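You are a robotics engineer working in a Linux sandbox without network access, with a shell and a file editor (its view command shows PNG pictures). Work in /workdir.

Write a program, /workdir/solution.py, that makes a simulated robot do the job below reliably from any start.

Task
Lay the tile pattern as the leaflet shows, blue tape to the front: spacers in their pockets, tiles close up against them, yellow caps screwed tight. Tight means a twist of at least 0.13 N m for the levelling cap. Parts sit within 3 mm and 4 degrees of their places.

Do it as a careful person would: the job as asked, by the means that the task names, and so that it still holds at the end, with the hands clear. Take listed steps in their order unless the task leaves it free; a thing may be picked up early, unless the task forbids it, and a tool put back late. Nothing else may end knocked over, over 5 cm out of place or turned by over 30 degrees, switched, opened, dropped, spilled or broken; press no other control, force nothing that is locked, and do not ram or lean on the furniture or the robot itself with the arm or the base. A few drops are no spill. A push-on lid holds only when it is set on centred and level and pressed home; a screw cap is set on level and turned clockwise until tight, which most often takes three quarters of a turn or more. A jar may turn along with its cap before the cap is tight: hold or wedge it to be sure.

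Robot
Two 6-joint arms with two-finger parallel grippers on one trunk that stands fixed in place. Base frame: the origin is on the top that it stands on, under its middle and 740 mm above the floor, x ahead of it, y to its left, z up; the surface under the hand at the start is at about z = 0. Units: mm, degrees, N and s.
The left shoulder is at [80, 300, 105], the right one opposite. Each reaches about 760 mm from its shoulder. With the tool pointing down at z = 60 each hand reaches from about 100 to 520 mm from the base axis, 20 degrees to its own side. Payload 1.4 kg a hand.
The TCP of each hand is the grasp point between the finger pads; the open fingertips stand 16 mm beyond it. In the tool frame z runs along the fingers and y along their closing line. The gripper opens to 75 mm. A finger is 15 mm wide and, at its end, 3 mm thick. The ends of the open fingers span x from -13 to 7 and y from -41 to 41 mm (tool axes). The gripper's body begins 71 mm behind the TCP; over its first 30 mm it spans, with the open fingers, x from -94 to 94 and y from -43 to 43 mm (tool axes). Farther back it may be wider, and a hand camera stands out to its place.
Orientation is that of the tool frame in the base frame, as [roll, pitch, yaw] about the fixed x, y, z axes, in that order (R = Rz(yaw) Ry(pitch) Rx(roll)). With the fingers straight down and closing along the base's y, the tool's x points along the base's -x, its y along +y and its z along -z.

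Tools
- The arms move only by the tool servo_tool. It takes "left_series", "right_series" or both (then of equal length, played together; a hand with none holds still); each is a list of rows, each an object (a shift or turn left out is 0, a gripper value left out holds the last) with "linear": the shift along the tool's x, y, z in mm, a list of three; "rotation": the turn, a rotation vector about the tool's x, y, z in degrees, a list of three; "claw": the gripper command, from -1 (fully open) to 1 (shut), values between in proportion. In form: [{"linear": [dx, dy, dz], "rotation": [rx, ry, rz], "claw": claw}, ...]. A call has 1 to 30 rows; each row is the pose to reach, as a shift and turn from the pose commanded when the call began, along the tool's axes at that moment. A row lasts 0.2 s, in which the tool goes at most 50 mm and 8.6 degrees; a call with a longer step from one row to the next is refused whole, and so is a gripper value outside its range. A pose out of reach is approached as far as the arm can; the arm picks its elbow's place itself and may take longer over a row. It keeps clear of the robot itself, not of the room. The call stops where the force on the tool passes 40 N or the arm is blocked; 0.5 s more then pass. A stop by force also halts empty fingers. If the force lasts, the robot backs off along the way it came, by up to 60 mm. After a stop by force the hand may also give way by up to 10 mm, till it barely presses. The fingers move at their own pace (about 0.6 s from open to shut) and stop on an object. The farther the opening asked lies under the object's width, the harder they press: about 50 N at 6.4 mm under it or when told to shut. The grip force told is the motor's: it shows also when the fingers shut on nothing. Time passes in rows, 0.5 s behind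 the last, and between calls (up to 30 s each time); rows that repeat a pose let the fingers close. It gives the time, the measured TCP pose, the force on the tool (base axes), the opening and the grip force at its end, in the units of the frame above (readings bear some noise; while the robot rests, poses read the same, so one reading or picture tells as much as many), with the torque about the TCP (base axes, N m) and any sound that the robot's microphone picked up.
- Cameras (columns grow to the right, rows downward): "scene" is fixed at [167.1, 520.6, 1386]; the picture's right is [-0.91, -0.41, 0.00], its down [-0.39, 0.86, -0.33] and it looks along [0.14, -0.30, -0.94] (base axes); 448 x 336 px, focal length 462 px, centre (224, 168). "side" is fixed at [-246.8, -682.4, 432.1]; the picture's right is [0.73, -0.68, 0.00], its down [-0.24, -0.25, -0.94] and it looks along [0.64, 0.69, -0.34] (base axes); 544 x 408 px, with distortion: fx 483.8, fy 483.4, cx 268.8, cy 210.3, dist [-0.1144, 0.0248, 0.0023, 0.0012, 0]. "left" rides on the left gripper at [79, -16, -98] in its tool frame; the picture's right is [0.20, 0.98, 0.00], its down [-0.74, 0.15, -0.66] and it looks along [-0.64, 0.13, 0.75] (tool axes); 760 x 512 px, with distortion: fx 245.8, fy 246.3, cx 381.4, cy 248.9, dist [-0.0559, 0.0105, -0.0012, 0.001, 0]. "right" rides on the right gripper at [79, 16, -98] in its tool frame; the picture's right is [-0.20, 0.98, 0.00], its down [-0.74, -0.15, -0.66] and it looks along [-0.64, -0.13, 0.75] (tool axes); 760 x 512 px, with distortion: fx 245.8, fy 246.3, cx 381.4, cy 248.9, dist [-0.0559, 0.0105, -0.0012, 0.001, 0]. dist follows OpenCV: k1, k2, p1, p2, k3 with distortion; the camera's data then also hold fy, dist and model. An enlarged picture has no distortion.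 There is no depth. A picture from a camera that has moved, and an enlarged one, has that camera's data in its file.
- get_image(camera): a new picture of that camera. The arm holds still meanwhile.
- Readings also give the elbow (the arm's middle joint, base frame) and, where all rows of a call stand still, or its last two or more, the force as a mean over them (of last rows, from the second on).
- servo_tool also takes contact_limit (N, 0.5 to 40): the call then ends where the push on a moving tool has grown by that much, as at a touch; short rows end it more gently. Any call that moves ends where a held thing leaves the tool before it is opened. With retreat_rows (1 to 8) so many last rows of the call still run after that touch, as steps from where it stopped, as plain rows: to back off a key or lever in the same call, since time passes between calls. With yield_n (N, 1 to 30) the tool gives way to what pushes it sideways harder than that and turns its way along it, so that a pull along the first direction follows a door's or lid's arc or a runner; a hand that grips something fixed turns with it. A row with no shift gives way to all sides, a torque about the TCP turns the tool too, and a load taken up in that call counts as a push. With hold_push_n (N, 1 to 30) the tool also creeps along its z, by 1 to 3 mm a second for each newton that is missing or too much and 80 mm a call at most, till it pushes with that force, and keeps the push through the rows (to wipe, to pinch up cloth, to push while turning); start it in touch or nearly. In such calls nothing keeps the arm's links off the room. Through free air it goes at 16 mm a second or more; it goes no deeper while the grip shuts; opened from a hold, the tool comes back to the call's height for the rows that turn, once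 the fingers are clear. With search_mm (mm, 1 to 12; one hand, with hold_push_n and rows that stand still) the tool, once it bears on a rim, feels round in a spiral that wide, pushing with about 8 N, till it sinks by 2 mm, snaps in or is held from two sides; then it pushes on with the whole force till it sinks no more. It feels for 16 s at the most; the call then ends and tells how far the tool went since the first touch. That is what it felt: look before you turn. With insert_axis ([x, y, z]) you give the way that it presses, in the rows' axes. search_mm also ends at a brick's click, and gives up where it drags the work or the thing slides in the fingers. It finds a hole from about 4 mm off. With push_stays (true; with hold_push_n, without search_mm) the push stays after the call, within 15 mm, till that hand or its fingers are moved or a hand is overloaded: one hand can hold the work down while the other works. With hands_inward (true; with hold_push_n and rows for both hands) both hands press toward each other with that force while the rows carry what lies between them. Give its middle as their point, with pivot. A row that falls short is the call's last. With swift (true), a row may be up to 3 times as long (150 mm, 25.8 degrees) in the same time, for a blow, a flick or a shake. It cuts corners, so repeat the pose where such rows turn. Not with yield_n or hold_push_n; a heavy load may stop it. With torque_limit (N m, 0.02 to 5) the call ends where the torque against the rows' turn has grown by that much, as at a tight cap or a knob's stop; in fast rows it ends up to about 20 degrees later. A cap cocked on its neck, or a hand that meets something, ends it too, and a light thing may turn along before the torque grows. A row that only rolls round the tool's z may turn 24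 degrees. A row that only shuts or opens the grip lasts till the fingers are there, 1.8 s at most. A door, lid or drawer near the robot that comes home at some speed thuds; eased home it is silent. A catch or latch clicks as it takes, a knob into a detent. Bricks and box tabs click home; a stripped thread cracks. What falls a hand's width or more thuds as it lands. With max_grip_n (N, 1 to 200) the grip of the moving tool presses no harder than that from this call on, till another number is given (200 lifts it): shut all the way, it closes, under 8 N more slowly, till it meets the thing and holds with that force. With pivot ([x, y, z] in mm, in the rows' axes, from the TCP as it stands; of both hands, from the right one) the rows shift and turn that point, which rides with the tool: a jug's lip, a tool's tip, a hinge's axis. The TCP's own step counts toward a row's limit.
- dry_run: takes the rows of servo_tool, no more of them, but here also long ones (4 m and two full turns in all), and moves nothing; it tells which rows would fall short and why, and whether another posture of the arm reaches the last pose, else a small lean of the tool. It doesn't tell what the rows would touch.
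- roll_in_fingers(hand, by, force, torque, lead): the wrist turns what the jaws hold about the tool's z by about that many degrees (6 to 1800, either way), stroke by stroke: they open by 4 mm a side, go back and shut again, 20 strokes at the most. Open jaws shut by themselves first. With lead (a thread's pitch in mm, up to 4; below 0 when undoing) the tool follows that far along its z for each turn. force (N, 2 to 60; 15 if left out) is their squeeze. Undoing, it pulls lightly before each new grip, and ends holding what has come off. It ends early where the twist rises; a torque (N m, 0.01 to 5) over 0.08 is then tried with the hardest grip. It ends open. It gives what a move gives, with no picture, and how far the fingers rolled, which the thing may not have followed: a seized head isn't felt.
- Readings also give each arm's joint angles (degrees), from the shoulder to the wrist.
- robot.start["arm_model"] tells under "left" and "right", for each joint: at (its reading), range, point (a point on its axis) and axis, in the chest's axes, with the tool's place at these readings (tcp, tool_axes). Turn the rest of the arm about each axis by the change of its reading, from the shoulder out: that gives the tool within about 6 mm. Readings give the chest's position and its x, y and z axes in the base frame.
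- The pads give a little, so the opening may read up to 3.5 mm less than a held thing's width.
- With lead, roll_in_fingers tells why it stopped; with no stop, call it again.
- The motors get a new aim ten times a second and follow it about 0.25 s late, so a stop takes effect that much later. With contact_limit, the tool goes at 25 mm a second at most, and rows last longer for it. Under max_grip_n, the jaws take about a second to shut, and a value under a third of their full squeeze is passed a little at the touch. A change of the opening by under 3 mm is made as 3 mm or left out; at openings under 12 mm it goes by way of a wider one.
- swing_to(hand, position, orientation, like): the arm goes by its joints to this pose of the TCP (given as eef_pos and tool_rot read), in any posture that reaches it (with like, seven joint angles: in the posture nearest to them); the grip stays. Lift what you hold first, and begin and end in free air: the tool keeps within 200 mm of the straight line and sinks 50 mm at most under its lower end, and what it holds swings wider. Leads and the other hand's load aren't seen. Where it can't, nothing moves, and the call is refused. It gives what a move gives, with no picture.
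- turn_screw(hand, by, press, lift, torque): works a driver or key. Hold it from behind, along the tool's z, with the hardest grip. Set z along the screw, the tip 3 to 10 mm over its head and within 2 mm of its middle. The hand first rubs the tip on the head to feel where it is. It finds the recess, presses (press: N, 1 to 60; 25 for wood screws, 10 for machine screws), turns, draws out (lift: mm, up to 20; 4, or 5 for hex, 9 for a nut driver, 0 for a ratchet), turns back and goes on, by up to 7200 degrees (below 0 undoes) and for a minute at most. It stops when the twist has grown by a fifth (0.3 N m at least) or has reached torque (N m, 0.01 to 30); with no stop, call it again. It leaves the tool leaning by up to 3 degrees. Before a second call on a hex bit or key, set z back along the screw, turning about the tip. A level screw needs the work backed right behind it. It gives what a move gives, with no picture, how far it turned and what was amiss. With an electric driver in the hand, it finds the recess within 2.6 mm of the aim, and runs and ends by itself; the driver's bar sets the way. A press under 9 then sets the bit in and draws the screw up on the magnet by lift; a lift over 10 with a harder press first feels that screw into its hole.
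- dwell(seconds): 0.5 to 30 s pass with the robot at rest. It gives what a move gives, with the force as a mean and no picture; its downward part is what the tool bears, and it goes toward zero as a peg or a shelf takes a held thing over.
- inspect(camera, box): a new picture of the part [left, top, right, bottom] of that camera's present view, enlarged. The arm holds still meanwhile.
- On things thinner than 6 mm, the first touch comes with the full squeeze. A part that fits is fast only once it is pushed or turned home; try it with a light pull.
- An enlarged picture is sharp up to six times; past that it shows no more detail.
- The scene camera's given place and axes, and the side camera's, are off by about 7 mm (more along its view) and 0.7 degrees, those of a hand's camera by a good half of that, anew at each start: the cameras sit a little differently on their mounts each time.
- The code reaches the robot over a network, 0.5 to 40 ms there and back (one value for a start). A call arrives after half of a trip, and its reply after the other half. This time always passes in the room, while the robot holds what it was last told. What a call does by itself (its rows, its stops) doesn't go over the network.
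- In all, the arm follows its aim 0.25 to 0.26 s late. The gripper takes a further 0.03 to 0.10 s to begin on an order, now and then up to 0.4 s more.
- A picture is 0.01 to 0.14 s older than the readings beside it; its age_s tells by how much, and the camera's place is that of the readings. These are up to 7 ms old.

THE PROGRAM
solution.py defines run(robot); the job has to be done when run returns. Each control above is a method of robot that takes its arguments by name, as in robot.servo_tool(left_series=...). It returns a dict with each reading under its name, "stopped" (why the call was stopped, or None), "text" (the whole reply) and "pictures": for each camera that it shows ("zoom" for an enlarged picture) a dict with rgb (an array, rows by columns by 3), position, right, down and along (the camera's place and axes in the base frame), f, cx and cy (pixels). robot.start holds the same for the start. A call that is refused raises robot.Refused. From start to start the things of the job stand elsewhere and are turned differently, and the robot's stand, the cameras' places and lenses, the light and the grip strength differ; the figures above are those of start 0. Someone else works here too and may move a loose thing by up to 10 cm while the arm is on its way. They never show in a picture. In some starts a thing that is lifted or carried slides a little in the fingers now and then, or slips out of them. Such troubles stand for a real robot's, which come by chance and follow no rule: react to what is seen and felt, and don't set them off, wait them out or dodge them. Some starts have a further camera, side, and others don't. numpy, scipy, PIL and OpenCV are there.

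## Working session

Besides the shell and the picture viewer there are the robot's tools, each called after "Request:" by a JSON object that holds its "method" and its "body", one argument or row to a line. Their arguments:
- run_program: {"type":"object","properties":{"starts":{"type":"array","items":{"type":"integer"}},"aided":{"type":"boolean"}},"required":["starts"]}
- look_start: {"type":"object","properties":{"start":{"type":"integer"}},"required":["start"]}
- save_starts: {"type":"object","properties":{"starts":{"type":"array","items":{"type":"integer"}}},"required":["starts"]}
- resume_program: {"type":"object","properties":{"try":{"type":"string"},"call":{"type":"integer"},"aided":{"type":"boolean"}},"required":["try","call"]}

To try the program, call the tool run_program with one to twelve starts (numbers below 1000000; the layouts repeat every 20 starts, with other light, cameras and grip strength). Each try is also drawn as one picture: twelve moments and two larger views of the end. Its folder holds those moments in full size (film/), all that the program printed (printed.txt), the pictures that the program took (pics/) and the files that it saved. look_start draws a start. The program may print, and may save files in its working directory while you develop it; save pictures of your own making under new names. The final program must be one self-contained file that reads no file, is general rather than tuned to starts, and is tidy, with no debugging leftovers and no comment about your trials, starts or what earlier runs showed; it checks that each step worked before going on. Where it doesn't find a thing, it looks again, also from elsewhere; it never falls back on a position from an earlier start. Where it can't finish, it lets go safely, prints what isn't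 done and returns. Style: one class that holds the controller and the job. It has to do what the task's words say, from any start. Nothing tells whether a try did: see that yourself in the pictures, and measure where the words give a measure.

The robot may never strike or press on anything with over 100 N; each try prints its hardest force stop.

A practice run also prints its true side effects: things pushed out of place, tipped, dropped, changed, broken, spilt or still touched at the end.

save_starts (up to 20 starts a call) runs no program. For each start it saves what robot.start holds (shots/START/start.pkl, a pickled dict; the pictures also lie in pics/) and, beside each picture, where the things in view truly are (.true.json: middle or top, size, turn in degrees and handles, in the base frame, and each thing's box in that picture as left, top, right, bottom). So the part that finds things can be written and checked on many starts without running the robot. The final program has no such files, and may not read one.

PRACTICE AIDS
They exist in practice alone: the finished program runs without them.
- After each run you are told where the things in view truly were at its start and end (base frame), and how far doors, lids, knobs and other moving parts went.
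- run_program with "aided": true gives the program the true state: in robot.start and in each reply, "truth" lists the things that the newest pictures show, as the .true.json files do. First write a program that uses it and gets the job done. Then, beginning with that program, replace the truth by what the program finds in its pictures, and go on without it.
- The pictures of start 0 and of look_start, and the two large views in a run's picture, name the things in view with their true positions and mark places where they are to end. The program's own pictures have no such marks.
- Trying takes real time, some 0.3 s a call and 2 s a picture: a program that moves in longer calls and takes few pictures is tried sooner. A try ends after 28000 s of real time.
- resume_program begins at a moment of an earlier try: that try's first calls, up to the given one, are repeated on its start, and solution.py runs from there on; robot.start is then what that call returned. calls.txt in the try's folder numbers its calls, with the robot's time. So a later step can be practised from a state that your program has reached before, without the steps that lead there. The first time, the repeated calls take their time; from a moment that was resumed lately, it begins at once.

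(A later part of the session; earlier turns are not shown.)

```bash
cd /workdir && cat src/a_head.py src/b_shapes.py src/c_vision.py
```

```text
"""Lays the tile pattern of the leaflet: spacers, three rows of tiles, levelling caps.

Each part is found by fitting its edges to the hand cameras' pictures. The arms are first calibrated
on the backer board; every grip and every placement is then steered by pictures taken close by.
Units are mm and degrees. Poses are 4 x 4 matrices; a part's origin is the middle of its underside,
the board's is the middle of its face, with x along the tape and the tape on the side of -y.
"""
import itertools
from types import SimpleNamespace as Record

import cv2
import numpy as np
from numpy.linalg import inv, norm
from scipy.ndimage import gaussian_filter1d
from scipy.optimize import least_squares, linear_sum_assignment
from scipy.spatial import ConvexHull
from scipy.spatial.transform import Rotation

HANDS = ("left", "right")
SIDE = {"left": 1, "right": -1}
DOWN = np.diag([-1.0, 1.0, -1.0, 1.0])

# The kit.
PATTERN = {"middle": ("green", "cream", "red"), "back": ("green", "red", "cream"), "front": ("red", "green", "cream")}
ROW_AT = {"middle": 0, "back": 54, "front": -54}
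COLUMN_AT = (-104, 0, 104)
POCKETS = [(u, v) for u in (-52, 52) for v in (-27, 27)]
POCKET_DEPTH = 4
BOARD_THICKNESS = 12
RACK_HEIGHT = 6
HEIGHT = {"spacer": 40, "tile": 9, "cap": 24}
STOCK = {"spacer": 4, "cap": 4, "green": 3, "red": 3, "cream": 3}

# Grips: the width between the fingers, the tips' height over the part's underside, the openings before and after,
# the headings that the hand may have, and how many turns of the part look alike.
GRIP = {"spacer": Record(width=8, tips=22, wide=34, loose=24, headings=np.arange(0, 360, 15), alike=4),
        "tile": Record(width=50, tips=1.5, wide=75, loose=56, headings=np.array([0, 180]), alike=2),
        "cap": Record(width=25.5, tips=10.5, wide=52, loose=38, headings=np.arange(0, 360, 15), alike=24)}
LEANS = np.array([0, 4, 8, 12, 16, 20])

# The arms.
JOINTS = [0, 1, 3, 4, 5, 6]
FRICTION = np.array([0.15, 0.43, 0.25, 0.28, 0.28, 0.25])
BACKLASH = np.array([0.13, 0.05, 0.02, 0.02, 0.05, 0.04])
SWERVE = np.array([0.3, 0, 0, 0, 0.5, 0.5])
MID_POSTURE = np.array([0, 25, 80, 75, 90, 0])
MODEL_SPREAD = np.r_[[3] * 6, [1] * 6, [1.5] * 3, 3, 3, 3, 0.5, 0.5, 0.1, 1, 1, 1, 0.4, 0.4, 0.4]
FULL_OPENING = 75
FINGERTIP = 16
# A finger's cross-sections in the tool's frame: z, the x of its far edge, its thickness.
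FINGER = np.array([(-75, -70, 29), (-52, -62, 29), (-10, -28, 7.2), (16, -5, 2.7)])
# The postures from which an arm looks at the board: turn, lean, roll, height, distance before the middle.
POSTURES = [(0, 8, 0, 125, 0), (50, 5, 8, 125, 0), (20, 3, 0, 70, 50), (100, 15, -6, 90, 30), (55, 22, -8, 70, 20),
            (5, 25, 8, 110, 0), (-45, 5, -8, 80, 30), (-95, 10, 5, 100, 20)]


# Poses

def twist(vectors):
    """Poses from rows of a shift and a rotation vector."""
    vectors = np.asarray(vectors, float)
    flat = vectors.reshape(-1, 6)
    poses = np.tile(np.eye(4), (len(flat), 1, 1))
    poses[:, :3, :3] = Rotation.from_rotvec(flat[:, 3:], degrees=True).as_matrix()
    poses[:, :3, 3] = flat[:, :3]
    return poses.reshape(vectors.shape[:-1] + (4, 4))


def untwist(poses):
    return np.concatenate([poses[..., :3, 3], Rotation.from_matrix(poses[..., :3, :3]).as_rotvec(degrees=True)], -1)


def frame(x=0.0, y=0.0, z=0.0, yaw=0.0):
    return twist([x, y, z, 0, 0, yaw])


def pitched(angle):
    return twist([0, 0, 0, 0, angle, 0])


def apply(pose, points):
    return np.asarray(points, float) @ pose[:3, :3].T + pose[:3, 3]


def bearing(vector):
    return np.degrees(np.arctan2(vector[..., 1], vector[..., 0]))


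def yaw_of(pose):
    return bearing(pose[..., :3, 0])


def tilt_of(pose):
    return np.degrees(np.arccos(np.clip(pose[2, 2], -1, 1)))


def wrap(angle, period=360):
    return (angle + period / 2) % period - period / 2


def levelled(pose, z=None):
    return frame(*pose[:2, 3], pose[2, 3] if z is None else z, yaw_of(pose))


def between(first, second, count):
    """Poses on the straight way from first to second, without the first."""
    return first @ twist(np.linspace(0, 1, count + 1)[1:, None] * untwist(inv(first) @ second))


def grid(*axes):
    return np.stack(np.meshgrid(*axes, indexing="ij"), -1).reshape(-1, len(axes)).astype(float)


def span(half, step):
    return np.arange(-(half // step), half // step + 1) * step


# Shapes: straight edges, the flanks of round bodies, and convex solids that hide what lies behind them

def solid(*rings, grow=-0.15):
    planes = np.unique(np.round(ConvexHull(np.concatenate(rings)).equations, 4), axis=0)
    planes[:, 3] -= grow
    return planes


def rectangle(a, b, z, x=0.0, y=0.0):
    return np.array([[x - a, y - b, z], [x + a, y - b, z], [x + a, y + b, z], [x - a, y + b, z]], float)


def octagon(a, b, cut, z):
    half = np.array([[-a + cut, -b], [a - cut, -b], [a, -b + cut], [a, b - cut]])
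    return np.c_[np.r_[half, -half], np.full(8, z)]


def circle(radius, z, count=24):
    angles = np.arange(count) * 2 * np.pi / count
    return np.c_[radius * np.cos(angles), radius * np.sin(angles), np.full(count, z)]


def lines(starts, ends, weight=1.0, sign=0):
    """Edges; sign is 1 if the picture is brighter to their left, -1 if darker, 0 if that is unknown."""
    return [np.r_[a, b, weight, sign] for a, b in zip(starts, ends)]


def loop(ring, weight=1.0, sign=0):
    return lines(ring, np.roll(ring, -1, 0), weight, sign)


def shape(edges, solids, flanks=()):
    cloud = [np.linspace(edge[:3], edge[3:6], int(norm(edge[3:6] - edge[:3]) / 7) + 1, endpoint=False) for edge in edges]
    return Record(edges=np.array(edges), solids=solids, flanks=flanks, cloud=np.concatenate(cloud))


def board_shape():
    a, b = 168, 115
    edges = loop(rectangle(a, b, 0), sign=1) + loop(rectangle(a, b, -BOARD_THICKNESS), 0.3)
    edges += loop(rectangle(50, 6, 0.2, y=-107), sign=-1)
    solids = [solid(rectangle(a, b, -POCKET_DEPTH - 0.1), rectangle(a, b, -BOARD_THICKNESS))]
    for x in (-161, 161):
        top, foot = rectangle(5, 90, 9.2, x), rectangle(5, 90, 0, x)
        edges += loop(top) + loop(foot, 0.7) + lines(top, foot)
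        solids.append(solid(top, foot))
    for x, y in POCKETS:
        edges += loop(rectangle(12.5, 12.5, 0, x, y), sign=-1) + loop(rectangle(12.5, 12.5, -POCKET_DEPTH, x, y), 0.7)
    for low, high in ((-a, -64.5), (-39.5, 39.5), (64.5, a)):
        solids.append(solid(*[rectangle((high - low) / 2, b, z, x=(low + high) / 2) for z in (0, -BOARD_THICKNESS)]))
    for low, high in ((-b, -39.5), (-14.5, 14.5), (39.5, b)):
        solids.append(solid(*[rectangle(a, (high - low) / 2, z, y=(low + high) / 2) for z in (0, -BOARD_THICKNESS)]))
    return shape(edges, solids)


def spacer_shape():
    top, foot = rectangle(12, 12, 3.9), rectangle(12, 12, 2.1)
    edges = loop(top) + loop(foot, 0.4) + loop(circle(2.75, 40, 12), 0.7)
    solids = [solid(top, foot), solid(circle(3.95, 3.9, 12), circle(3.95, 36.1, 12), circle(2.75, 40, 12))]
    for yaw in (0, 90):
        root, shoulder, crest = (apply(frame(yaw=yaw), rectangle(12, w, z)) for w, z in ((1.6, 3.9), (1.6, 10.7), (0.45, 12.45)))
        edges += loop(root, 0.6) + loop(shoulder, 0.6) + loop(crest, 0.6) + lines(root, shoulder)
        solids.append(solid(root, shoulder, crest))
    return shape(edges, solids, [(3.95, 12.5, 3.95, 36.1), (3.95, 36.1, 2.75, 40)])


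def cap_shape():
    flange, waist, top = circle(19, 0), circle(12.55, 8), circle(12.55, 24)
    edges = loop(flange) + loop(waist, 0.5) + loop(top) + loop(circle(4.45, 24, 16))
    return shape(edges, [solid(flange, circle(19, 1), waist), solid(waist, top)], [(12.8, 8, 12.8, 23)])


def tile_shape():
    foot, glaze, brow = (octagon(50, 25, 3.5, z) for z in (1.2, 4.8, 7.7))
    top = octagon(49.05, 24.05, 3.5, 9)
    return shape(loop(foot) + loop(glaze, 0.7) + loop(brow, 0.7) + loop(top, 0.7), [solid(foot, brow, top)])


def finger_shape(opening):
    """The dark outline of the two fingertips, in the tool's frame."""
    edges = []
    for side in (-1, 1):
        rim = np.array([[7, 7, -9.6], [6.6, 3.6, 11], [6.5, 2.65, 15.7], [5.5, 0.35, 16], [-4.8, 0.35, 16],
                        [-7.8, 0.35, 13], [-12.6, 0.3, 7.4], [-17.5, 0.3, 1.7]])
        rim[:, 1] = side * (rim[:, 1] + opening / 2)
        edges += lines(rim[:-1], rim[1:], sign=-side)
    return shape(edges, [])


def gripper_solids(opening):
    solids = [solid(rectangle(45, 70, -55, -37), rectangle(45, 70, -200, -37), grow=1)]
    for side in (-1, 1):
        rings = [rectangle((7 - far) / 2, thick / 2, z, (7 + far) / 2, side * (opening + thick) / 2) for z, far, thick in FINGER]
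        solids += [solid(a, b, grow=1) for a, b in zip(rings, rings[1:])]
    return solids


def in_the_way(hands, opening, points, margin):
    """For each pose of the hand, whether one of the points is this near to the gripper or between its fingers."""
    x, y, z = ((points - hands[:, None, :3, 3]) @ hands[:, :3, :3]).transpose(2, 0, 1)
    far, thick = (np.interp(z, FINGER[:, 0], column) for column in FINGER.T[1:])
    fingers = (z < FINGERTIP + margin) & (far - margin < x) & (x < 7 + margin) & (np.abs(y) < opening / 2 + thick + margin)
    return (fingers | (z < margin - 71) & (np.abs(x) < 100) & (np.abs(y) < 75)).any(1)


def grips_on(kind):
    """The hand's poses in a part's frame, by heading and lean."""
    grip = GRIP[kind]
    turns, leans = twist(np.outer(grip.headings, np.eye(6)[5])), twist(np.outer(-LEANS, np.eye(6)[4]))
    return turns[:, None] @ frame(x=-6, z=grip.tips) @ leans @ DOWN @ frame(x=-7, z=-FINGERTIP)


SHAPES = {"board": board_shape(), "spacer": spacer_shape(), "cap": cap_shape(), "tile": tile_shape()}


def posed(solids, pose):
    back = inv(pose)
    return [planes @ back for planes in solids]


def flank_edges(body, eye):
    """The lines along which the eye sees the round parts of a body end."""
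    edges = []
    for r0, z0, r1, z1 in body.flanks:
        cosine = (r0 + (r1 - r0) * (eye[2] - z0) / (z1 - z0)) / max(norm(eye[:2]), 1e-6)
        if abs(cosine) < 1:
            angles = np.arctan2(eye[1], eye[0]) + np.array([-1, 1]) * np.arccos(cosine)
            rays = np.c_[np.cos(angles), np.sin(angles), [0, 0]]
            edges += lines(r0 * rays + [0, 0, z0], r1 * rays + [0, 0, z1])
    return np.array(edges).reshape(-1, 8)


def hidden(eye, points, solids):
    result = np.zeros(len(points), bool)
    for planes in solids:
        start = planes[:, :3] @ eye + planes[:, 3]
        end = points @ planes[:, :3].T + planes[:, 3]
        with np.errstate(divide="ignore", invalid="ignore"):
            crossing = start / (start - end)
        enters = np.where((start > 0) & (end <= 0), crossing, 0).max(1)
        leaves = np.where((start <= 0) & (end > 0), crossing, 1).min(1)
        result |= (enters < leaves) & ~((start > 0) & (end > 0)).any(1)
    return result


# Fitting shapes to pictures

def camera_pose(picture):
    pose = np.eye(4)
    pose[:3, :3] = Rotation.from_matrix(np.c_[picture["right"], picture["down"], picture["along"]]).as_matrix()
    pose[:3, 3] = picture["position"]
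    return pose


def make_view(picture, pose, solids=()):
    """A picture with the pose of its camera and the solids (in the camera's frame) that block part of it."""
    image = cv2.GaussianBlur(np.asarray(picture["rgb"], np.float32), (0, 0), 0.6)
    return Record(image=image, pose=pose, solids=list(solids), maps={}, size=np.array(image.shape[1::-1]),
                  focal=np.array([picture["f"], picture.get("fy", picture["f"])], float),
                  centre=np.array([picture["cx"], picture["cy"]], float), dist=picture.get("dist"))


def project(view, points):
    """Pixels of points that are given in the camera's frame."""
    depth = np.maximum(points[..., 2], 1e-3)
    x, y = points[..., 0] / depth, points[..., 1] / depth
    if view.dist is not None:
        k1, k2, p1, p2 = (float(k) for k in view.dist[:4])
        r2 = np.minimum(x * x + y * y, 6)
        gain = 1 + k1 * r2 + k2 * r2 * r2
        x, y = x * gain + 2 * p1 * x * y + p2 * (r2 + 2 * x * x), y * gain + p1 * (r2 + 2 * y * y) + 2 * p2 * x * y
    return np.stack([x, y], -1) * view.focal.astype(points.dtype) + view.centre.astype(points.dtype)


def in_sight(view, points, blockers=()):
    """Which of these points the picture shows."""
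    local = apply(inv(view.pose), points)
    pixels = project(view, local)
    seen = (local[:, 2] > 20) & (norm(local[:, :2], axis=1) < 2.3 * local[:, 2])
    seen &= (pixels > 3).all(1) & (pixels < view.size - 3).all(1)
    seen[seen] = ~hidden(np.zeros(3), local[seen], view.solids) & ~hidden(view.pose[:3, 3], points[seen], blockers)
    return seen


def outline(view, pieces, pose, spacing=4, blockers=()):
    """Visible points on the edges of a body made of (shape, pose in the body) pieces."""
    to_camera = inv(view.pose) @ pose
    eye = inv(to_camera)[:3, 3]
    edges, solids = [], []
    for body, place in pieces:
        own = np.r_[body.edges, flank_edges(body, apply(inv(place), eye))]
        edges.append(np.c_[apply(place, own[:, :3]), apply(place, own[:, 3:6]), own[:, 6:]])
        solids += posed(body.solids, place)
    edges = np.concatenate(edges)
    starts, steps = edges[:, :3], edges[:, 3:6] - edges[:, :3]
    lengths = norm(project(view, apply(to_camera, starts + steps)) - project(view, apply(to_camera, starts)), axis=1)
    counts = np.clip(np.round(lengths / spacing), 1, 60).astype(int)
    index = np.repeat(np.arange(len(edges)), counts)
    along = (np.arange(len(index)) - np.repeat(np.cumsum(counts) - counts, counts) + 0.5) / counts[index]
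    points = starts[index] + along[:, None] * steps[index]
    seen = in_sight(view, apply(pose, points), blockers)
    seen[seen] = ~hidden(eye, points[seen], solids)
    index = index[seen]
    weights = edges[index, 6] * np.minimum(lengths[index] / spacing, 1)
    return Record(points=points[seen], ways=steps[index] / norm(steps[index], axis=1)[:, None], weights=weights,
                  signs=edges[index, 7], index=index)


def edge_map(view, blur):
    """Strength and direction of the picture's edges, as vectors of twice their angle."""
    if not view.maps:
        smooth = cv2.GaussianBlur(view.image, (0, 0), 0.7)
        gx, gy = cv2.Sobel(smooth, -1, 1, 0) / 8, cv2.Sobel(smooth, -1, 0, 1) / 8
        xx, yy, xy = (gx * gx).sum(2), (gy * gy).sum(2), (gx * gy).sum(2)
        view.maps[0] = np.dstack([xx - yy, 2 * xy]) / (xx + yy + 40)[..., None]
    if blur not in view.maps:
        view.maps[blur] = cv2.GaussianBlur(view.maps[0], (0, 0), blur)
    return view.maps[blur]


def agreement(view, marks, poses, blur):
    """How well an outline lies along the picture's edges at each of these poses."""
    field = edge_map(view, round(max(blur, 0.5), 1))
    points, ahead = marks.points.astype(np.float32), (marks.points + 0.5 * marks.ways).astype(np.float32)
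    scores = []
    for first in range(0, len(poses), 2000):
        local = (inv(view.pose) @ poses[first:first + 2000]).astype(np.float32)
        turn, shift = local[:, :3, :3].transpose(0, 2, 1), local[:, None, :3, 3]
        pixels = project(view, points @ turn + shift)
        way = project(view, ahead @ turn + shift) - pixels
        dx, dy = way[..., 0], way[..., 1]
        found = cv2.remap(field, pixels - 0.5, None, cv2.INTER_LINEAR)
        match = ((dy * dy - dx * dx) * found[..., 0] - 2 * dx * dy * found[..., 1]) / (dx * dx + dy * dy + 1e-9)
        scores.append(match @ marks.weights / marks.weights.sum())
    return np.concatenate(scores)


def crossings(view, pixels, ways, reach, signs):
    """Offsets and strengths of the picture's edges on short lines across the outline."""
    across = np.c_[ways[:, 1], -ways[:, 0]]
    step, ticks = np.maximum(reach / 16, 0.4), np.arange(-20, 21)
    spots = pixels[:, None, None] + (step[:, None] * ticks)[:, :, None, None] * across[:, None, None]
    spots = (spots + np.array([-1.3, 0, 1.3])[:, None] * ways[:, None, None] - 0.5).astype(np.float32)
    colours = cv2.remap(view.image, spots.reshape(len(pixels), -1, 2), None, cv2.INTER_LINEAR, borderMode=cv2.BORDER_REPLICATE)
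    colours = colours.reshape(len(pixels), len(ticks), 3, 3).mean(2)
    slope = gaussian_filter1d(colours, 1.2, axis=1, order=1, mode="nearest") / np.minimum(step, 1)[:, None, None]
    steep = norm(slope, axis=2) * (signs[:, None] * slope.sum(2) >= 0)
    before, here, after = steep[:, :-2], steep[:, 1:-1], steep[:, 2:]
    peak = (here > before) & (here >= after)
    fraction = np.where(peak, 0.5 * (before - after) / np.minimum(before - 2 * here + after, -1e-6), 0)
    return (ticks[1:-1] + fraction) * step[:, None], np.where(peak, here * here / (here * here + 36), 0)


def refine(views, pieces, guess, spread, reaches, offset=np.zeros(6), blockers=(), spacing=4):
    """Moves a body from guess (known within spread) onto the edges that lie within each reach in turn."""
    prior = np.diag(1 / np.square(np.array(spread, float)))
    for reach in reaches:
        pose, nudged = guess @ twist(offset), guess @ twist(offset + 0.01 * np.eye(6))
        columns = []
        for view in views:
            marks, to_camera = outline(view, pieces, pose, spacing, blockers), inv(view.pose)
            if len(marks.points) < 6:
                continue
            local = apply(to_camera @ pose, marks.points)
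            pixels = project(view, local)
            ways = project(view, apply(to_camera @ pose, marks.points + 0.1 * marks.ways)) - pixels
            ways /= norm(ways, axis=1)[:, None] + 1e-12
            moves = np.stack([project(view, apply(to_camera @ other, marks.points)) - pixels for other in nudged], -1)
            slopes = (moves[:, 0] * ways[:, 1:] - moves[:, 1] * ways[:, :1]) / 0.01
            window = np.maximum(reach * view.focal[0] / local[:, 2], 2.0)
            columns.append((slopes, window, marks.weights, *crossings(view, pixels, ways, window, marks.signs)))
        if not columns:
            return None
        slopes, window, weights, places, strengths = (np.concatenate(column) for column in zip(*columns))
        change, rows = np.zeros(6), np.arange(len(slopes))
        for shrink in (0.6, 0.45, 0.33, 0.25):
            width = np.maximum(window * shrink, 0.6)
            votes = strengths * np.exp(-0.5 * ((places - (slopes @ change)[:, None]) / width[:, None]) ** 2)
            best = votes.argmax(1)
            support = votes[rows, best] * weights
            trust = support / (2 * width) ** 2
            information = slopes.T @ (slopes * trust[:, None]) + prior
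            change = np.linalg.solve(information, slopes.T @ (trust * places[rows, best]) - prior @ offset)
        offset = offset + change
    return Record(pose=guess @ twist(offset), offset=offset, quality=support.sum() / weights.sum(), seen=weights.sum(),
                  doubt=np.sqrt(np.diag(inv(information))))


def merit(fit, spread):
    return fit.quality * fit.seen ** 0.3 * np.exp(-0.02 * np.square(fit.offset / spread).sum())


def locate(views, pieces, guess, offsets, grain, spread, blockers=(), tries=4, finest=0.5):
    """The best fit that begins at one of these offsets from guess, which lie about grain apart."""
    view = views[0]
    scale = view.focal[0] / norm(guess[:3, 3] - view.pose[:3, 3])
    marks = outline(view, pieces, guess, max(6, 2 * scale), blockers)
    if len(marks.points) < 10:
        return None
    poses = guess @ twist(offsets)
    reaches = np.geomspace(max(1.5 * grain, finest), finest, 4)
    tried, best = [], None
    for i in np.argsort(-agreement(view, marks, poses, 0.5 * grain * scale))[:400]:
        points = apply(poses[i], marks.points)
        if all(norm(points - other, axis=1).max() > 2.5 * grain for other in tried):
            tried.append(points)
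            fit = refine(views, pieces, guess, spread, reaches, offsets[i], blockers)
            if fit:
                fit.merit = merit(fit, spread)
                best = fit if best is None or fit.merit > best.merit else best
            if len(tried) == tries:
                break
    return best


def alone(kind):
    return [(SHAPES[kind], np.eye(4))]


def colours_at(view, points):
    pixels = project(view, apply(inv(view.pose), points)).astype(np.float32) - 0.5
    return cv2.remap(view.image, pixels.reshape(-1, pixels.shape[-2], 2), None, cv2.INTER_LINEAR).reshape(points.shape)


def board_by_its_tape(view, level):
    """Fits the board to each blue strip that lies at about this height."""
    xs, ys = np.arange(50, 750, 2.0), np.arange(-500, 500, 2.0)
    plan = colours_at(view, grid(xs, ys, [level]).reshape(len(xs), len(ys), 3))
    blueness = (plan[..., 2] - plan[..., 0]) / (plan.sum(2) + 60)
    count, labels, stats, _ = cv2.connectedComponentsWithStats((blueness > 0.12).astype(np.uint8))
    strips = sorted(range(1, count), key=lambda i: abs(np.log(4 * stats[i, cv2.CC_STAT_AREA] / 1200)))
    best = None
    for strip in strips[:4]:
        rows, columns = np.nonzero(labels == strip)
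        points = np.c_[xs[rows], ys[columns]]
        middle = points.mean(0)
        along = bearing(np.linalg.svd(points - middle, full_matrices=False)[2][0])
        for yaw in (along, along + 180):
            guess = frame(*middle, level, yaw) @ frame(y=107)
            offsets = grid(span(30, 5), span(15, 5), [0], [0], [0], span(9, 1.5))
            fit = locate([view], alone("board"), guess, offsets, 5, [30, 30, 5, 0.5, 0.5, 10], tries=2, finest=3)
            if fit and (best is None or fit.merit > best.merit):
                best = fit
    return best



def polish(views, pieces, fit, guess, spread, blockers=()):
    """Tries the neighbouring fits too, since edges that run close together are easily taken for one another."""
    for change in np.r_[np.eye(6)[:5], -np.eye(6)[:5]] * np.minimum(1.5, 1.5 * np.array(spread)):
        other = refine(views, pieces, guess, spread, (0.9, 0.6, 0.4), fit.offset + change, blockers, 8)
        if other and merit(other, spread) > merit(fit, spread):
            fit = other
    return refine(views, pieces, guess, spread, (0.5, 0.4), fit.offset, blockers)


def standing_out(view, poses, gap):
    """How much tiles at these poses differ from their ground, on the side where they differ least."""
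    rims = []
    for grow in (-gap, gap):
        long_sides, short_sides = grid([-1, 1], np.linspace(-38, 38, 6)), grid([-1, 1], np.linspace(-14, 14, 6))
        rims.append(np.c_[np.r_[long_sides[:, ::-1] * [1, 25 + grow], short_sides * [50 + grow, 1]], np.full(24, 8)])
    points = np.concatenate(rims) @ poses[:, :3, :3].transpose(0, 2, 1) + poses[:, None, :3, 3]
    seen = in_sight(view, points.reshape(-1, 3)).reshape(-1, 2, 4, 6).all(1)
    inner, outer = colours_at(view, points).reshape(-1, 2, 4, 6, 3).swapaxes(0, 1)
    contrast = np.where(seen, norm(inner - outer, axis=3) / (norm(inner + outer, axis=3) + 60), np.inf)
    return np.where(seen.sum(2) > 2, np.sort(contrast)[..., 1], 0).min(1)


def glaze_hues(view, pose):
    """How much redder than green a tile looks at its greenest and at its reddest."""
    face = apply(pose, grid(span(42, 7), span(18, 6), [9]))
    face = face[in_sight(view, face)]
    colours = colours_at(view, face) if len(face) > 20 else np.zeros((1, 3))
    return np.percentile((colours[:, 0] - colours[:, 1]) / (colours.sum(1) + 30), [15, 85])


def peaks(points, scores, apart, count):
    """The indices of the best points that lie apart from each other."""
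    chosen, scores = [], scores.copy()
    while len(chosen) < count and len(scores) and scores.max() > 0:
        chosen.append(scores.argmax())
        scores[norm(points - points[chosen[-1]], axis=1) < apart] = 0
    return chosen


def likely_places(view, level):
    """Kinds and rough poses of what may be parts that stand at about this height."""
    xs = span(270, 3)
    points = grid(xs, xs, [level + 12]) + [*view.pose[:2, 3], 0]
    seen = in_sight(view, points) & (norm(points - view.pose[:3, 3], axis=1) < 340)
    if seen.sum() < 100:
        return []
    plan = colours_at(view, points.reshape(len(xs), len(xs), 3))
    red, green, blue = plan.transpose(2, 0, 1)
    yellow = cv2.blur(((green - 2.2 * blue > 0.08 * red) & (green > 0.55 * red)).astype(np.float32), (11, 11)) - 0.3
    pale = cv2.blur(blue - 0.5 * red, (6, 6))
    around = np.sort([np.roll(pale, step, (0, 1)) for step in circle(10, 0, 8)[:, :2].round().astype(int)], axis=0)[-3]
    white = (pale - around) / (cv2.blur(green, (15, 15)) + 20) - 0.06
    places = [("cap", frame(*points[i, :2], level)) for i in peaks(points, yellow.ravel() * seen, 30, 8)]
    places += [("spacer", frame(*points[i, :2], level)) for i in peaks(points, white.ravel() * seen, 25, 10)]

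    face = np.array(loop(rectangle(49.5, 24.5, 8)))
    steps, shares = face[:, 3:6] - face[:, :3], (np.arange(8)[:, None, None] + 0.5) / 8
    marks = Record(points=(face[:, :3] + shares * steps).reshape(-1, 3), weights=np.ones(32),
                   ways=np.tile(steps / norm(steps, axis=1)[:, None], (8, 1)))
    middles = points[seen & (np.indices(red.shape) % 2 == 0).all(0).ravel()] - [0, 0, 12 - RACK_HEIGHT]
    poses = twist(np.c_[np.repeat(middles, 24, 0), np.tile(grid([0], [0], np.arange(0, 180, 7.5)), (len(middles), 1))])
    scores = agreement(view, marks, poses, 3.5)
    best = np.argsort(-scores)[:3000]
    scores = scores[best] * np.minimum(standing_out(view, poses[best], 8) / 0.08, 1)
    return places + [("tile", pose) for pose in poses[best[peaks(poses[best, :2, 3], scores - 0.05, 25, 10)]]]


def parts_in(view, level):
    """What a picture shows of parts, the clearest first; the doubtful ones are marked."""
    found = []
    for kind, guess in likely_places(view, level):
        turns = {"tile": span(6, 3), "spacer": span(44, 8), "cap": [0]}[kind]
        offsets = grid(span(12, 2), span(12, 2), span(8, 8), [0], [0], turns)
        fit = locate([view], alone(kind), guess, offsets, 2, [12, 12, 8, 1.5, 1.5, 0.01 if kind == "cap" else 45], tries=2, finest=1)
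        if fit and fit.quality > 0.45 and fit.seen > 15:
            sure = fit.quality > 0.5 and in_sight(view, apply(fit.pose, SHAPES[kind].cloud)).mean() > 0.8
            sure = sure and (kind != "tile" or standing_out(view, fit.pose[None], 4)[0] > 0.035)
            found.append(Record(kind=kind, pose=fit.pose, sure=sure, clarity=fit.quality * fit.seen ** 0.3,
                                hues=glaze_hues(view, fit.pose), slot=None, in_hand=None))
    return sorted(found, key=lambda part: (not part.sure, -part.clarity))


def sort_of(part):
    if part.kind != "tile":
        return part.kind
    return "green" if part.hues[0] < -0.035 else "red" if part.hues[1] > 0.06 else "cream"


def same_spot(first, second):
    return first.kind == second.kind and norm(first.pose[:2, 3] - second.pose[:2, 3]) < (46 if first.kind == "tile" else 20)
```

```bash
cd /workdir && cat src/d_kin.py src/e_motion.py
```

```text
# Kinematics. An arm's model holds its joints' offsets, gains and sag, and the offsets of its foot and its hand.

def make_arm(start, hand):
    given, chest = start["arm_model"][hand], np.array(start["chest position"], float)
    axes = np.array(given["axis"], float)[JOINTS]
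    tool = np.eye(4)
    tool[:3, :3] = Rotation.from_matrix(np.array(given["tool_axes"]).T).as_matrix()
    tool[:3, 3] = given["tcp"] + chest
    arm = Record(name=hand, axes=axes / norm(axes, axis=1)[:, None], points=np.array(given["point"])[JOINTS] + chest,
                 zero=np.array(given["at"])[JOINTS], limits=np.array(given["range"])[JOINTS], tool=tool,
                 model=np.zeros(len(MODEL_SPREAD)), sightings=[], held=None, sag=np.zeros(6), drive=np.zeros(6),
                 play=np.zeros(6), command=tool_reading(start, hand))
    arm.foot = arm.points[0]
    arm.motors = arm.goal = motor_angles(arm, start)
    arm.camera = inv(arm.command) @ camera_pose(start["pictures"][hand])
    arm.lens = make_view(start["pictures"][hand], np.eye(4))
    return arm


def tool_reading(reply, hand):
    pose = np.eye(4)
    pose[:3, :3] = Rotation.from_euler("xyz", reply[hand + "_tool_rot"], degrees=True).as_matrix()
    pose[:3, 3] = reply[hand + "_eef_pos"]
    return pose


def motor_angles(arm, reply):
    """The joint angles, made finer by the reading of the tool's pose."""
    angles = np.array(reply[arm.name + "_joint angles"], float)[JOINTS]
    finer = solve(arm, tool_reading(reply, arm.name)[None], angles, chain)[0][0]
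    return np.clip(finer, angles - 0.05, angles + 0.05)


def chain(arm, angles):
    """Tool poses as the motors tell them for rows of joint angles, and their Jacobians."""
    count = len(angles)
    turns = Rotation.from_rotvec(((angles - arm.zero)[..., None] * arm.axes).reshape(-1, 3), degrees=True)
    steps = np.tile(np.eye(4), (count, 6, 1, 1))
    steps[..., :3, :3] = turns.as_matrix().reshape(count, 6, 3, 3)
    steps[..., :3, 3] = arm.points - np.einsum("njab,jb->nja", steps[..., :3, :3], arm.points)
    for joint in range(1, 6):
        steps[:, joint] = steps[:, joint - 1] @ steps[:, joint]
    poses = steps[:, 5] @ arm.tool
    axes = np.einsum("njab,jb->nja", steps[..., :3, :3], arm.axes)
    points = np.einsum("njab,jb->nja", steps[..., :3, :3], arm.points) + steps[..., :3, 3]
    speeds = np.radians(np.cross(axes, poses[:, None, :3, 3] - points))
    return poses, np.concatenate([speeds, axes], 2).transpose(0, 2, 1)


def true_chain(arm, angles, model=None):
    """The same for the hand as it truly stands."""
    model = arm.model if model is None else model
    bent = angles + model[:6] + model[6:12] * np.radians(angles - MID_POSTURE)
    bent[:, 1:4] += model[12:15] * chain(arm, angles)[1][:, 2, 1:4] / 5
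    poses, jacobians = chain(arm, bent)
    foot = frame(*arm.foot)
    return foot @ twist(model[15:21]) @ inv(foot) @ poses @ twist(model[21:27]), jacobians


def solve(arm, targets, near=None, forward=true_chain):
    """Joint angles for these tool poses, and how many degrees they keep from the joints' limits."""
    if near is None:
        toward = bearing(targets[:, :3, 3] - 44 * targets[:, :3, 0] - 150 * targets[:, :3, 2] - arm.foot)
        heading = bearing(targets[:, :3, 1]) - 90
        near = np.tile(MID_POSTURE, (len(targets), 1)).astype(float)
        near[:, 0] = toward * arm.axes[0, 2]
        near[:, 5] = wrap(heading - toward) * np.sign(arm.axes[5, 2])
    angles = np.array(np.broadcast_to(near, (len(targets), 6)))
    for _ in range(12):
        poses, jacobians = forward(arm, angles)
        turn = Rotation.from_matrix(targets[:, :3, :3] @ poses[:, :3, :3].transpose(0, 2, 1)).as_rotvec(degrees=True)
        error = np.c_[targets[:, :3, 3] - poses[:, :3, 3], turn]
        if np.abs(error).max() < 0.01:
            break
        back = jacobians.transpose(0, 2, 1)
        step = np.linalg.solve(back @ jacobians + 1e-3 * np.eye(6), back @ error[..., None])[..., 0]
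        angles += step * np.minimum(1, 25 / (np.abs(step).max(1, keepdims=True) + 1e-9))
    room = np.minimum(angles - arm.limits[:, 0], arm.limits[:, 1] - angles).min(1)
    return angles, np.where(np.abs(error).max(1) < 0.2, room, -90)


def solve_leaning(arm, targets, near=None):
    """As solve, but where a pose is too far or too high for the wrist, the tool leans out about its tips."""
    targets = targets.copy()
    for _ in range(10):
        angles, room = solve(arm, targets, near)
        excess = angles[:, 3] - (arm.limits[3, 1] - 1.5)
        if excess.max() < 0.3:
            break
        toward = np.radians(angles[:, 0] * arm.axes[0, 2])
        axes = np.c_[np.sin(toward), -np.cos(toward), 0 * toward] * np.clip(0.55 * excess, 0, 15)[:, None]
        tips = targets[:, :3, 3] + FINGERTIP * targets[:, :3, 2]
        targets[:, :3, :3] = Rotation.from_rotvec(axes, degrees=True).as_matrix() @ targets[:, :3, :3]
        targets[:, :3, 3] = tips - FINGERTIP * targets[:, :3, 2]
        near = angles
    return angles, room


def clearance(arm, angles):
    """How far the gripper and its camera keep from the arm's own shoulder."""
    tools = chain(arm, angles)[0]
    cameras = (tools @ arm.camera)[:, :3, 3]
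    for_camera = norm(cameras[:, :2] - arm.foot[:2], axis=1) - np.clip(163 - 0.6 * cameras[:, 2], 40, 95)
    for_gripper = norm(tools[:, :2, 3] - arm.foot[:2], axis=1) - np.minimum(142, 92 + 0.75 * np.abs(angles[:, 5]))
    return np.minimum(for_camera, for_gripper)


def strain(arm, hands):
    """How near these poses are to the arm's limits: 0 well within them, infinite beyond."""
    angles, room = solve(arm, hands)
    spare = clearance(arm, angles)
    return np.where((room > 1.5) & (spare > 0), 2 * np.maximum(8 - room, 0) + np.maximum(15 - spare, 0), np.inf)


def calibrate(arms, board):
    """Fits the arms' models and the level board's pose to the board as the hands saw it; gives that pose."""
    arms = [arm for arm in arms if arm.sightings]
    count = len(MODEL_SPREAD)

    def misfits(values):
        back, parts = inv(frame(*values[:4])), []
        for arm, model in zip(arms, values[4:].reshape(-1, count)):
            hands = true_chain(arm, np.array([s.angles for s in arm.sightings]), model)[0]
            errors = untwist(back @ hands @ arm.camera @ np.array([s.board for s in arm.sightings]))
            errors = errors / np.array([s.doubt for s in arm.sightings])
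            parts.append(errors / (1 + np.square(errors).sum(1, keepdims=True) / 30) ** 0.25)
        anchor = (values[:4] - begin[:4]) / [30, 30, 30, 5]
        return np.r_[np.concatenate(parts).ravel(), (values[4:].reshape(-1, count) / MODEL_SPREAD).ravel(), anchor]

    begin = np.r_[board[:3, 3], yaw_of(board), np.concatenate([arm.model for arm in arms])]
    values = least_squares(misfits, begin, x_scale="jac", max_nfev=25).x
    for arm, model in zip(arms, values[4:].reshape(-1, count)):
        arm.model = model
    return frame(*values[:4])



def leaflet_steps():
    """The leaflet's steps as lists of slots. A slot's part is set down at its place from the height of rise, and ends at home."""
    def slot(kind, sort, home, rise, outward=0):
        return Record(kind=kind, sort=sort, home=home, place=frame(y=outward) @ home, rise=rise, part=None)

    steps = [[slot("spacer", "spacer", frame(u, v, -POCKET_DEPTH), 7) for u, v in POCKETS]]
    for row, colours in PATTERN.items():
        v = ROW_AT[row]
        steps.append([slot("tile", colour, frame(u, v), 13 if v else 39, 5 * np.sign(v)) for u, colour in zip(COLUMN_AT, colours)])
    return steps + [[slot("cap", "cap", frame(u, v, HEIGHT["tile"]), 30) for u, v in POCKETS]]


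class TileSetter:
    """Drives the two arms and does the job. A step that fails its check raises RuntimeError and is tried again."""

    def __init__(self, robot):
        self.robot = robot
        self.reply = robot.start
        self.arms = {hand: make_arm(robot.start, hand) for hand in HANDS}
        self.active = None
        self.level = 2 * BOARD_THICKNESS
        self.board = None
        self.parts = []
        self.hints = []
        self.steps = leaflet_steps()

    # Moving

    def hand(self, arm):
        """Where the hand truly is."""
        return true_chain(arm, (arm.motors - arm.play)[None])[0][0]

    def opening(self, arm):
        return self.reply[arm.name + "_gripper_width"]

    def take_reading(self, arm, reply):
        self.reply = reply
        arm.motors = motor_angles(arm, reply)

    def resume(self, arm):
        """After a stop, the servo holds the pose that it has reached."""
        arm.command, arm.goal = tool_reading(self.reply, arm.name), arm.motors - arm.play

    def send(self, arm, commands, opening=None, **options):
        """Has the servo follow these commanded poses."""
        poses, last = [], arm.command
        for command in commands:
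            step = untwist(inv(last) @ command)
            poses += list(between(last, command, int(max(norm(step[:3]) / 46, norm(step[3:]) / 8)) + 1))
            last = command
        for first in range(0, len(poses), 30):
            batch = np.array(poses[first:first + 30])
            rows = [{"linear": step[:3].tolist(), "rotation": step[3:].tolist()} for step in untwist(inv(arm.command) @ batch)]
            if opening is not None:
                rows[0]["claw"] = float(np.clip(1 - 2 * opening / FULL_OPENING, -1, 1))
            self.take_reading(arm, self.robot.servo_tool(**{arm.name + "_series": rows}, **options))
            arm.command = batch[-1]
            short = "out of reach" in self.reply["text"] and norm(untwist(inv(arm.command) @ tool_reading(self.reply, arm.name))) > 6
            if self.reply["stopped"] or short:
                self.resume(arm)
                raise RuntimeError(self.reply["stopped"] or "the arm fell short")

    def follow(self, arm, path, **options):
        """Takes the joints through these angles, commanding ahead of them by their sag, friction and backlash."""
        commands = []
        for angles in path:
            moves = np.abs(angles - arm.goal) > 0.03
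            arm.drive = np.where(moves, np.sign(angles - arm.goal), arm.drive)
            arm.goal = np.where(moves, angles, arm.goal)
            commands.append(arm.goal + arm.sag + arm.drive * (FRICTION + BACKLASH))
        arm.play = arm.drive * BACKLASH
        self.send(arm, chain(arm, np.clip(commands, arm.limits[:, 0] + 0.1, arm.limits[:, 1] - 0.1))[0], **options)

    def trim(self, arm, gain=1.0):
        """Learns from where the joints came to rest in free air."""
        arm.sag = np.clip(arm.sag + gain * (arm.goal + arm.play - arm.motors), -3, 3)

    def joints_for(self, arm, poses, near=None):
        angles, room = solve_leaning(arm, np.array(poses), near)
        if room.min() < -1:
            raise RuntimeError("a pose is out of reach")
        return angles

    def move(self, arm, *targets, step=10, **options):
        """Straight moves from pose to pose."""
        poses = [true_chain(arm, arm.goal[None])[0][0]]
        for target in targets:
            change = untwist(inv(poses[-1]) @ target)
            poses += list(between(poses[-1], target, int(max(norm(change[:3]) / step, norm(change[3:]) / 6)) + 1))
        self.follow(arm, self.joints_for(arm, poses[1:], arm.goal), **options)

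    def miss(self, arm, target):
        """The fingertips' shift and turn from where they would be at the target."""
        return untwist(frame(z=-FINGERTIP) @ inv(target) @ self.hand(arm) @ frame(z=FINGERTIP))

    def aim(self, arm, target, within, **options):
        """Comes down on the target till the fingertips are that near; the joints take the same way each time."""
        if strain(arm, target[None])[0] == np.inf and solve(arm, target[None], arm.goal)[1][0] < 0.3:
            raise RuntimeError("a pose is out of reach")
        height = max(self.hand(arm)[2, 3] - target[2, 3], 6)
        for _ in range(4):
            path = self.joints_for(arm, [frame(z=z) @ target for z in np.r_[np.arange(height, 7, -12), 6, 6, 6, 3, 0]], arm.goal)
            path[:-3] += SWERVE
            self.follow(arm, path, **options)
            miss = self.miss(arm, target)
            if norm(miss[:3]) < within and norm(miss[3:]) < 0.7 * within:
                return
            if norm(miss[:3]) > 12:
                raise RuntimeError("the hand is held up")
            self.trim(arm)
            height = 6

    def travel(self, arm, target, **options):
        """Up, across above everything, and down to the target."""
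        if self.active not in (None, arm):
            self.park(self.active)
        self.active = arm
        here = self.hand(arm)
        hanging = max(FINGERTIP, norm(arm.held.in_hand[:3, 3])) + 8 if arm.held else FINGERTIP
        level = self.level + HEIGHT["spacer"] + 14 + hanging
        tops = np.array([frame(z=max(level - pose[2, 3], 0)) @ pose for pose in (here, target)])
        rise = self.joints_for(arm, between(here, tops[0], int((tops[0, 2, 3] - here[2, 3]) / 14) + 1), arm.motors)
        fall = self.joints_for(arm, [tops[1], *between(tops[1], target, int((tops[1, 2, 3] - target[2, 3]) / 14) + 1)])
        change = fall[0] - rise[-1]
        count = int(max(norm(tops[1, :3, 3] - tops[0, :3, 3]) / 34, np.abs(change).max() / 7)) + 2
        share = np.linspace(0, 1, count + 1)[1:-1]
        share -= 0.07 * np.sin(2 * np.pi * share)
        swing = rise[-1] + share[:, None] * change
        poses = true_chain(arm, swing)[0]
        outward = poses[:, :2, 3] - arm.foot[:2]
        radii = norm(outward, axis=1)
        bulge = (1 - np.cos(np.radians(change[0] / 2))) * 4 * share * (1 - share) * radii
        poses[:, :2, 3] += np.maximum(-bulge, 10 - clearance(arm, swing))[:, None] * outward / radii[:, None]
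        poses[:, 2, 3] = tops[0, 2, 3] + share * (tops[1, 2, 3] - tops[0, 2, 3])
        across, room = solve_leaning(arm, poses, swing)
        self.follow(arm, np.r_[rise, np.where(room[:, None] > -1, across, swing), fall], **options)
        self.trim(arm, 0.4)

    def park(self, arm):
        """Takes the arm out of the other one's way."""
        self.active = arm
        self.travel(arm, frame(*arm.foot[:2], 150, 25 * SIDE[arm.name]) @ frame(x=250) @ DOWN)
        self.active = None

    def set_fingers(self, arm, opening, **options):
        self.send(arm, [arm.command], opening, **options)
```

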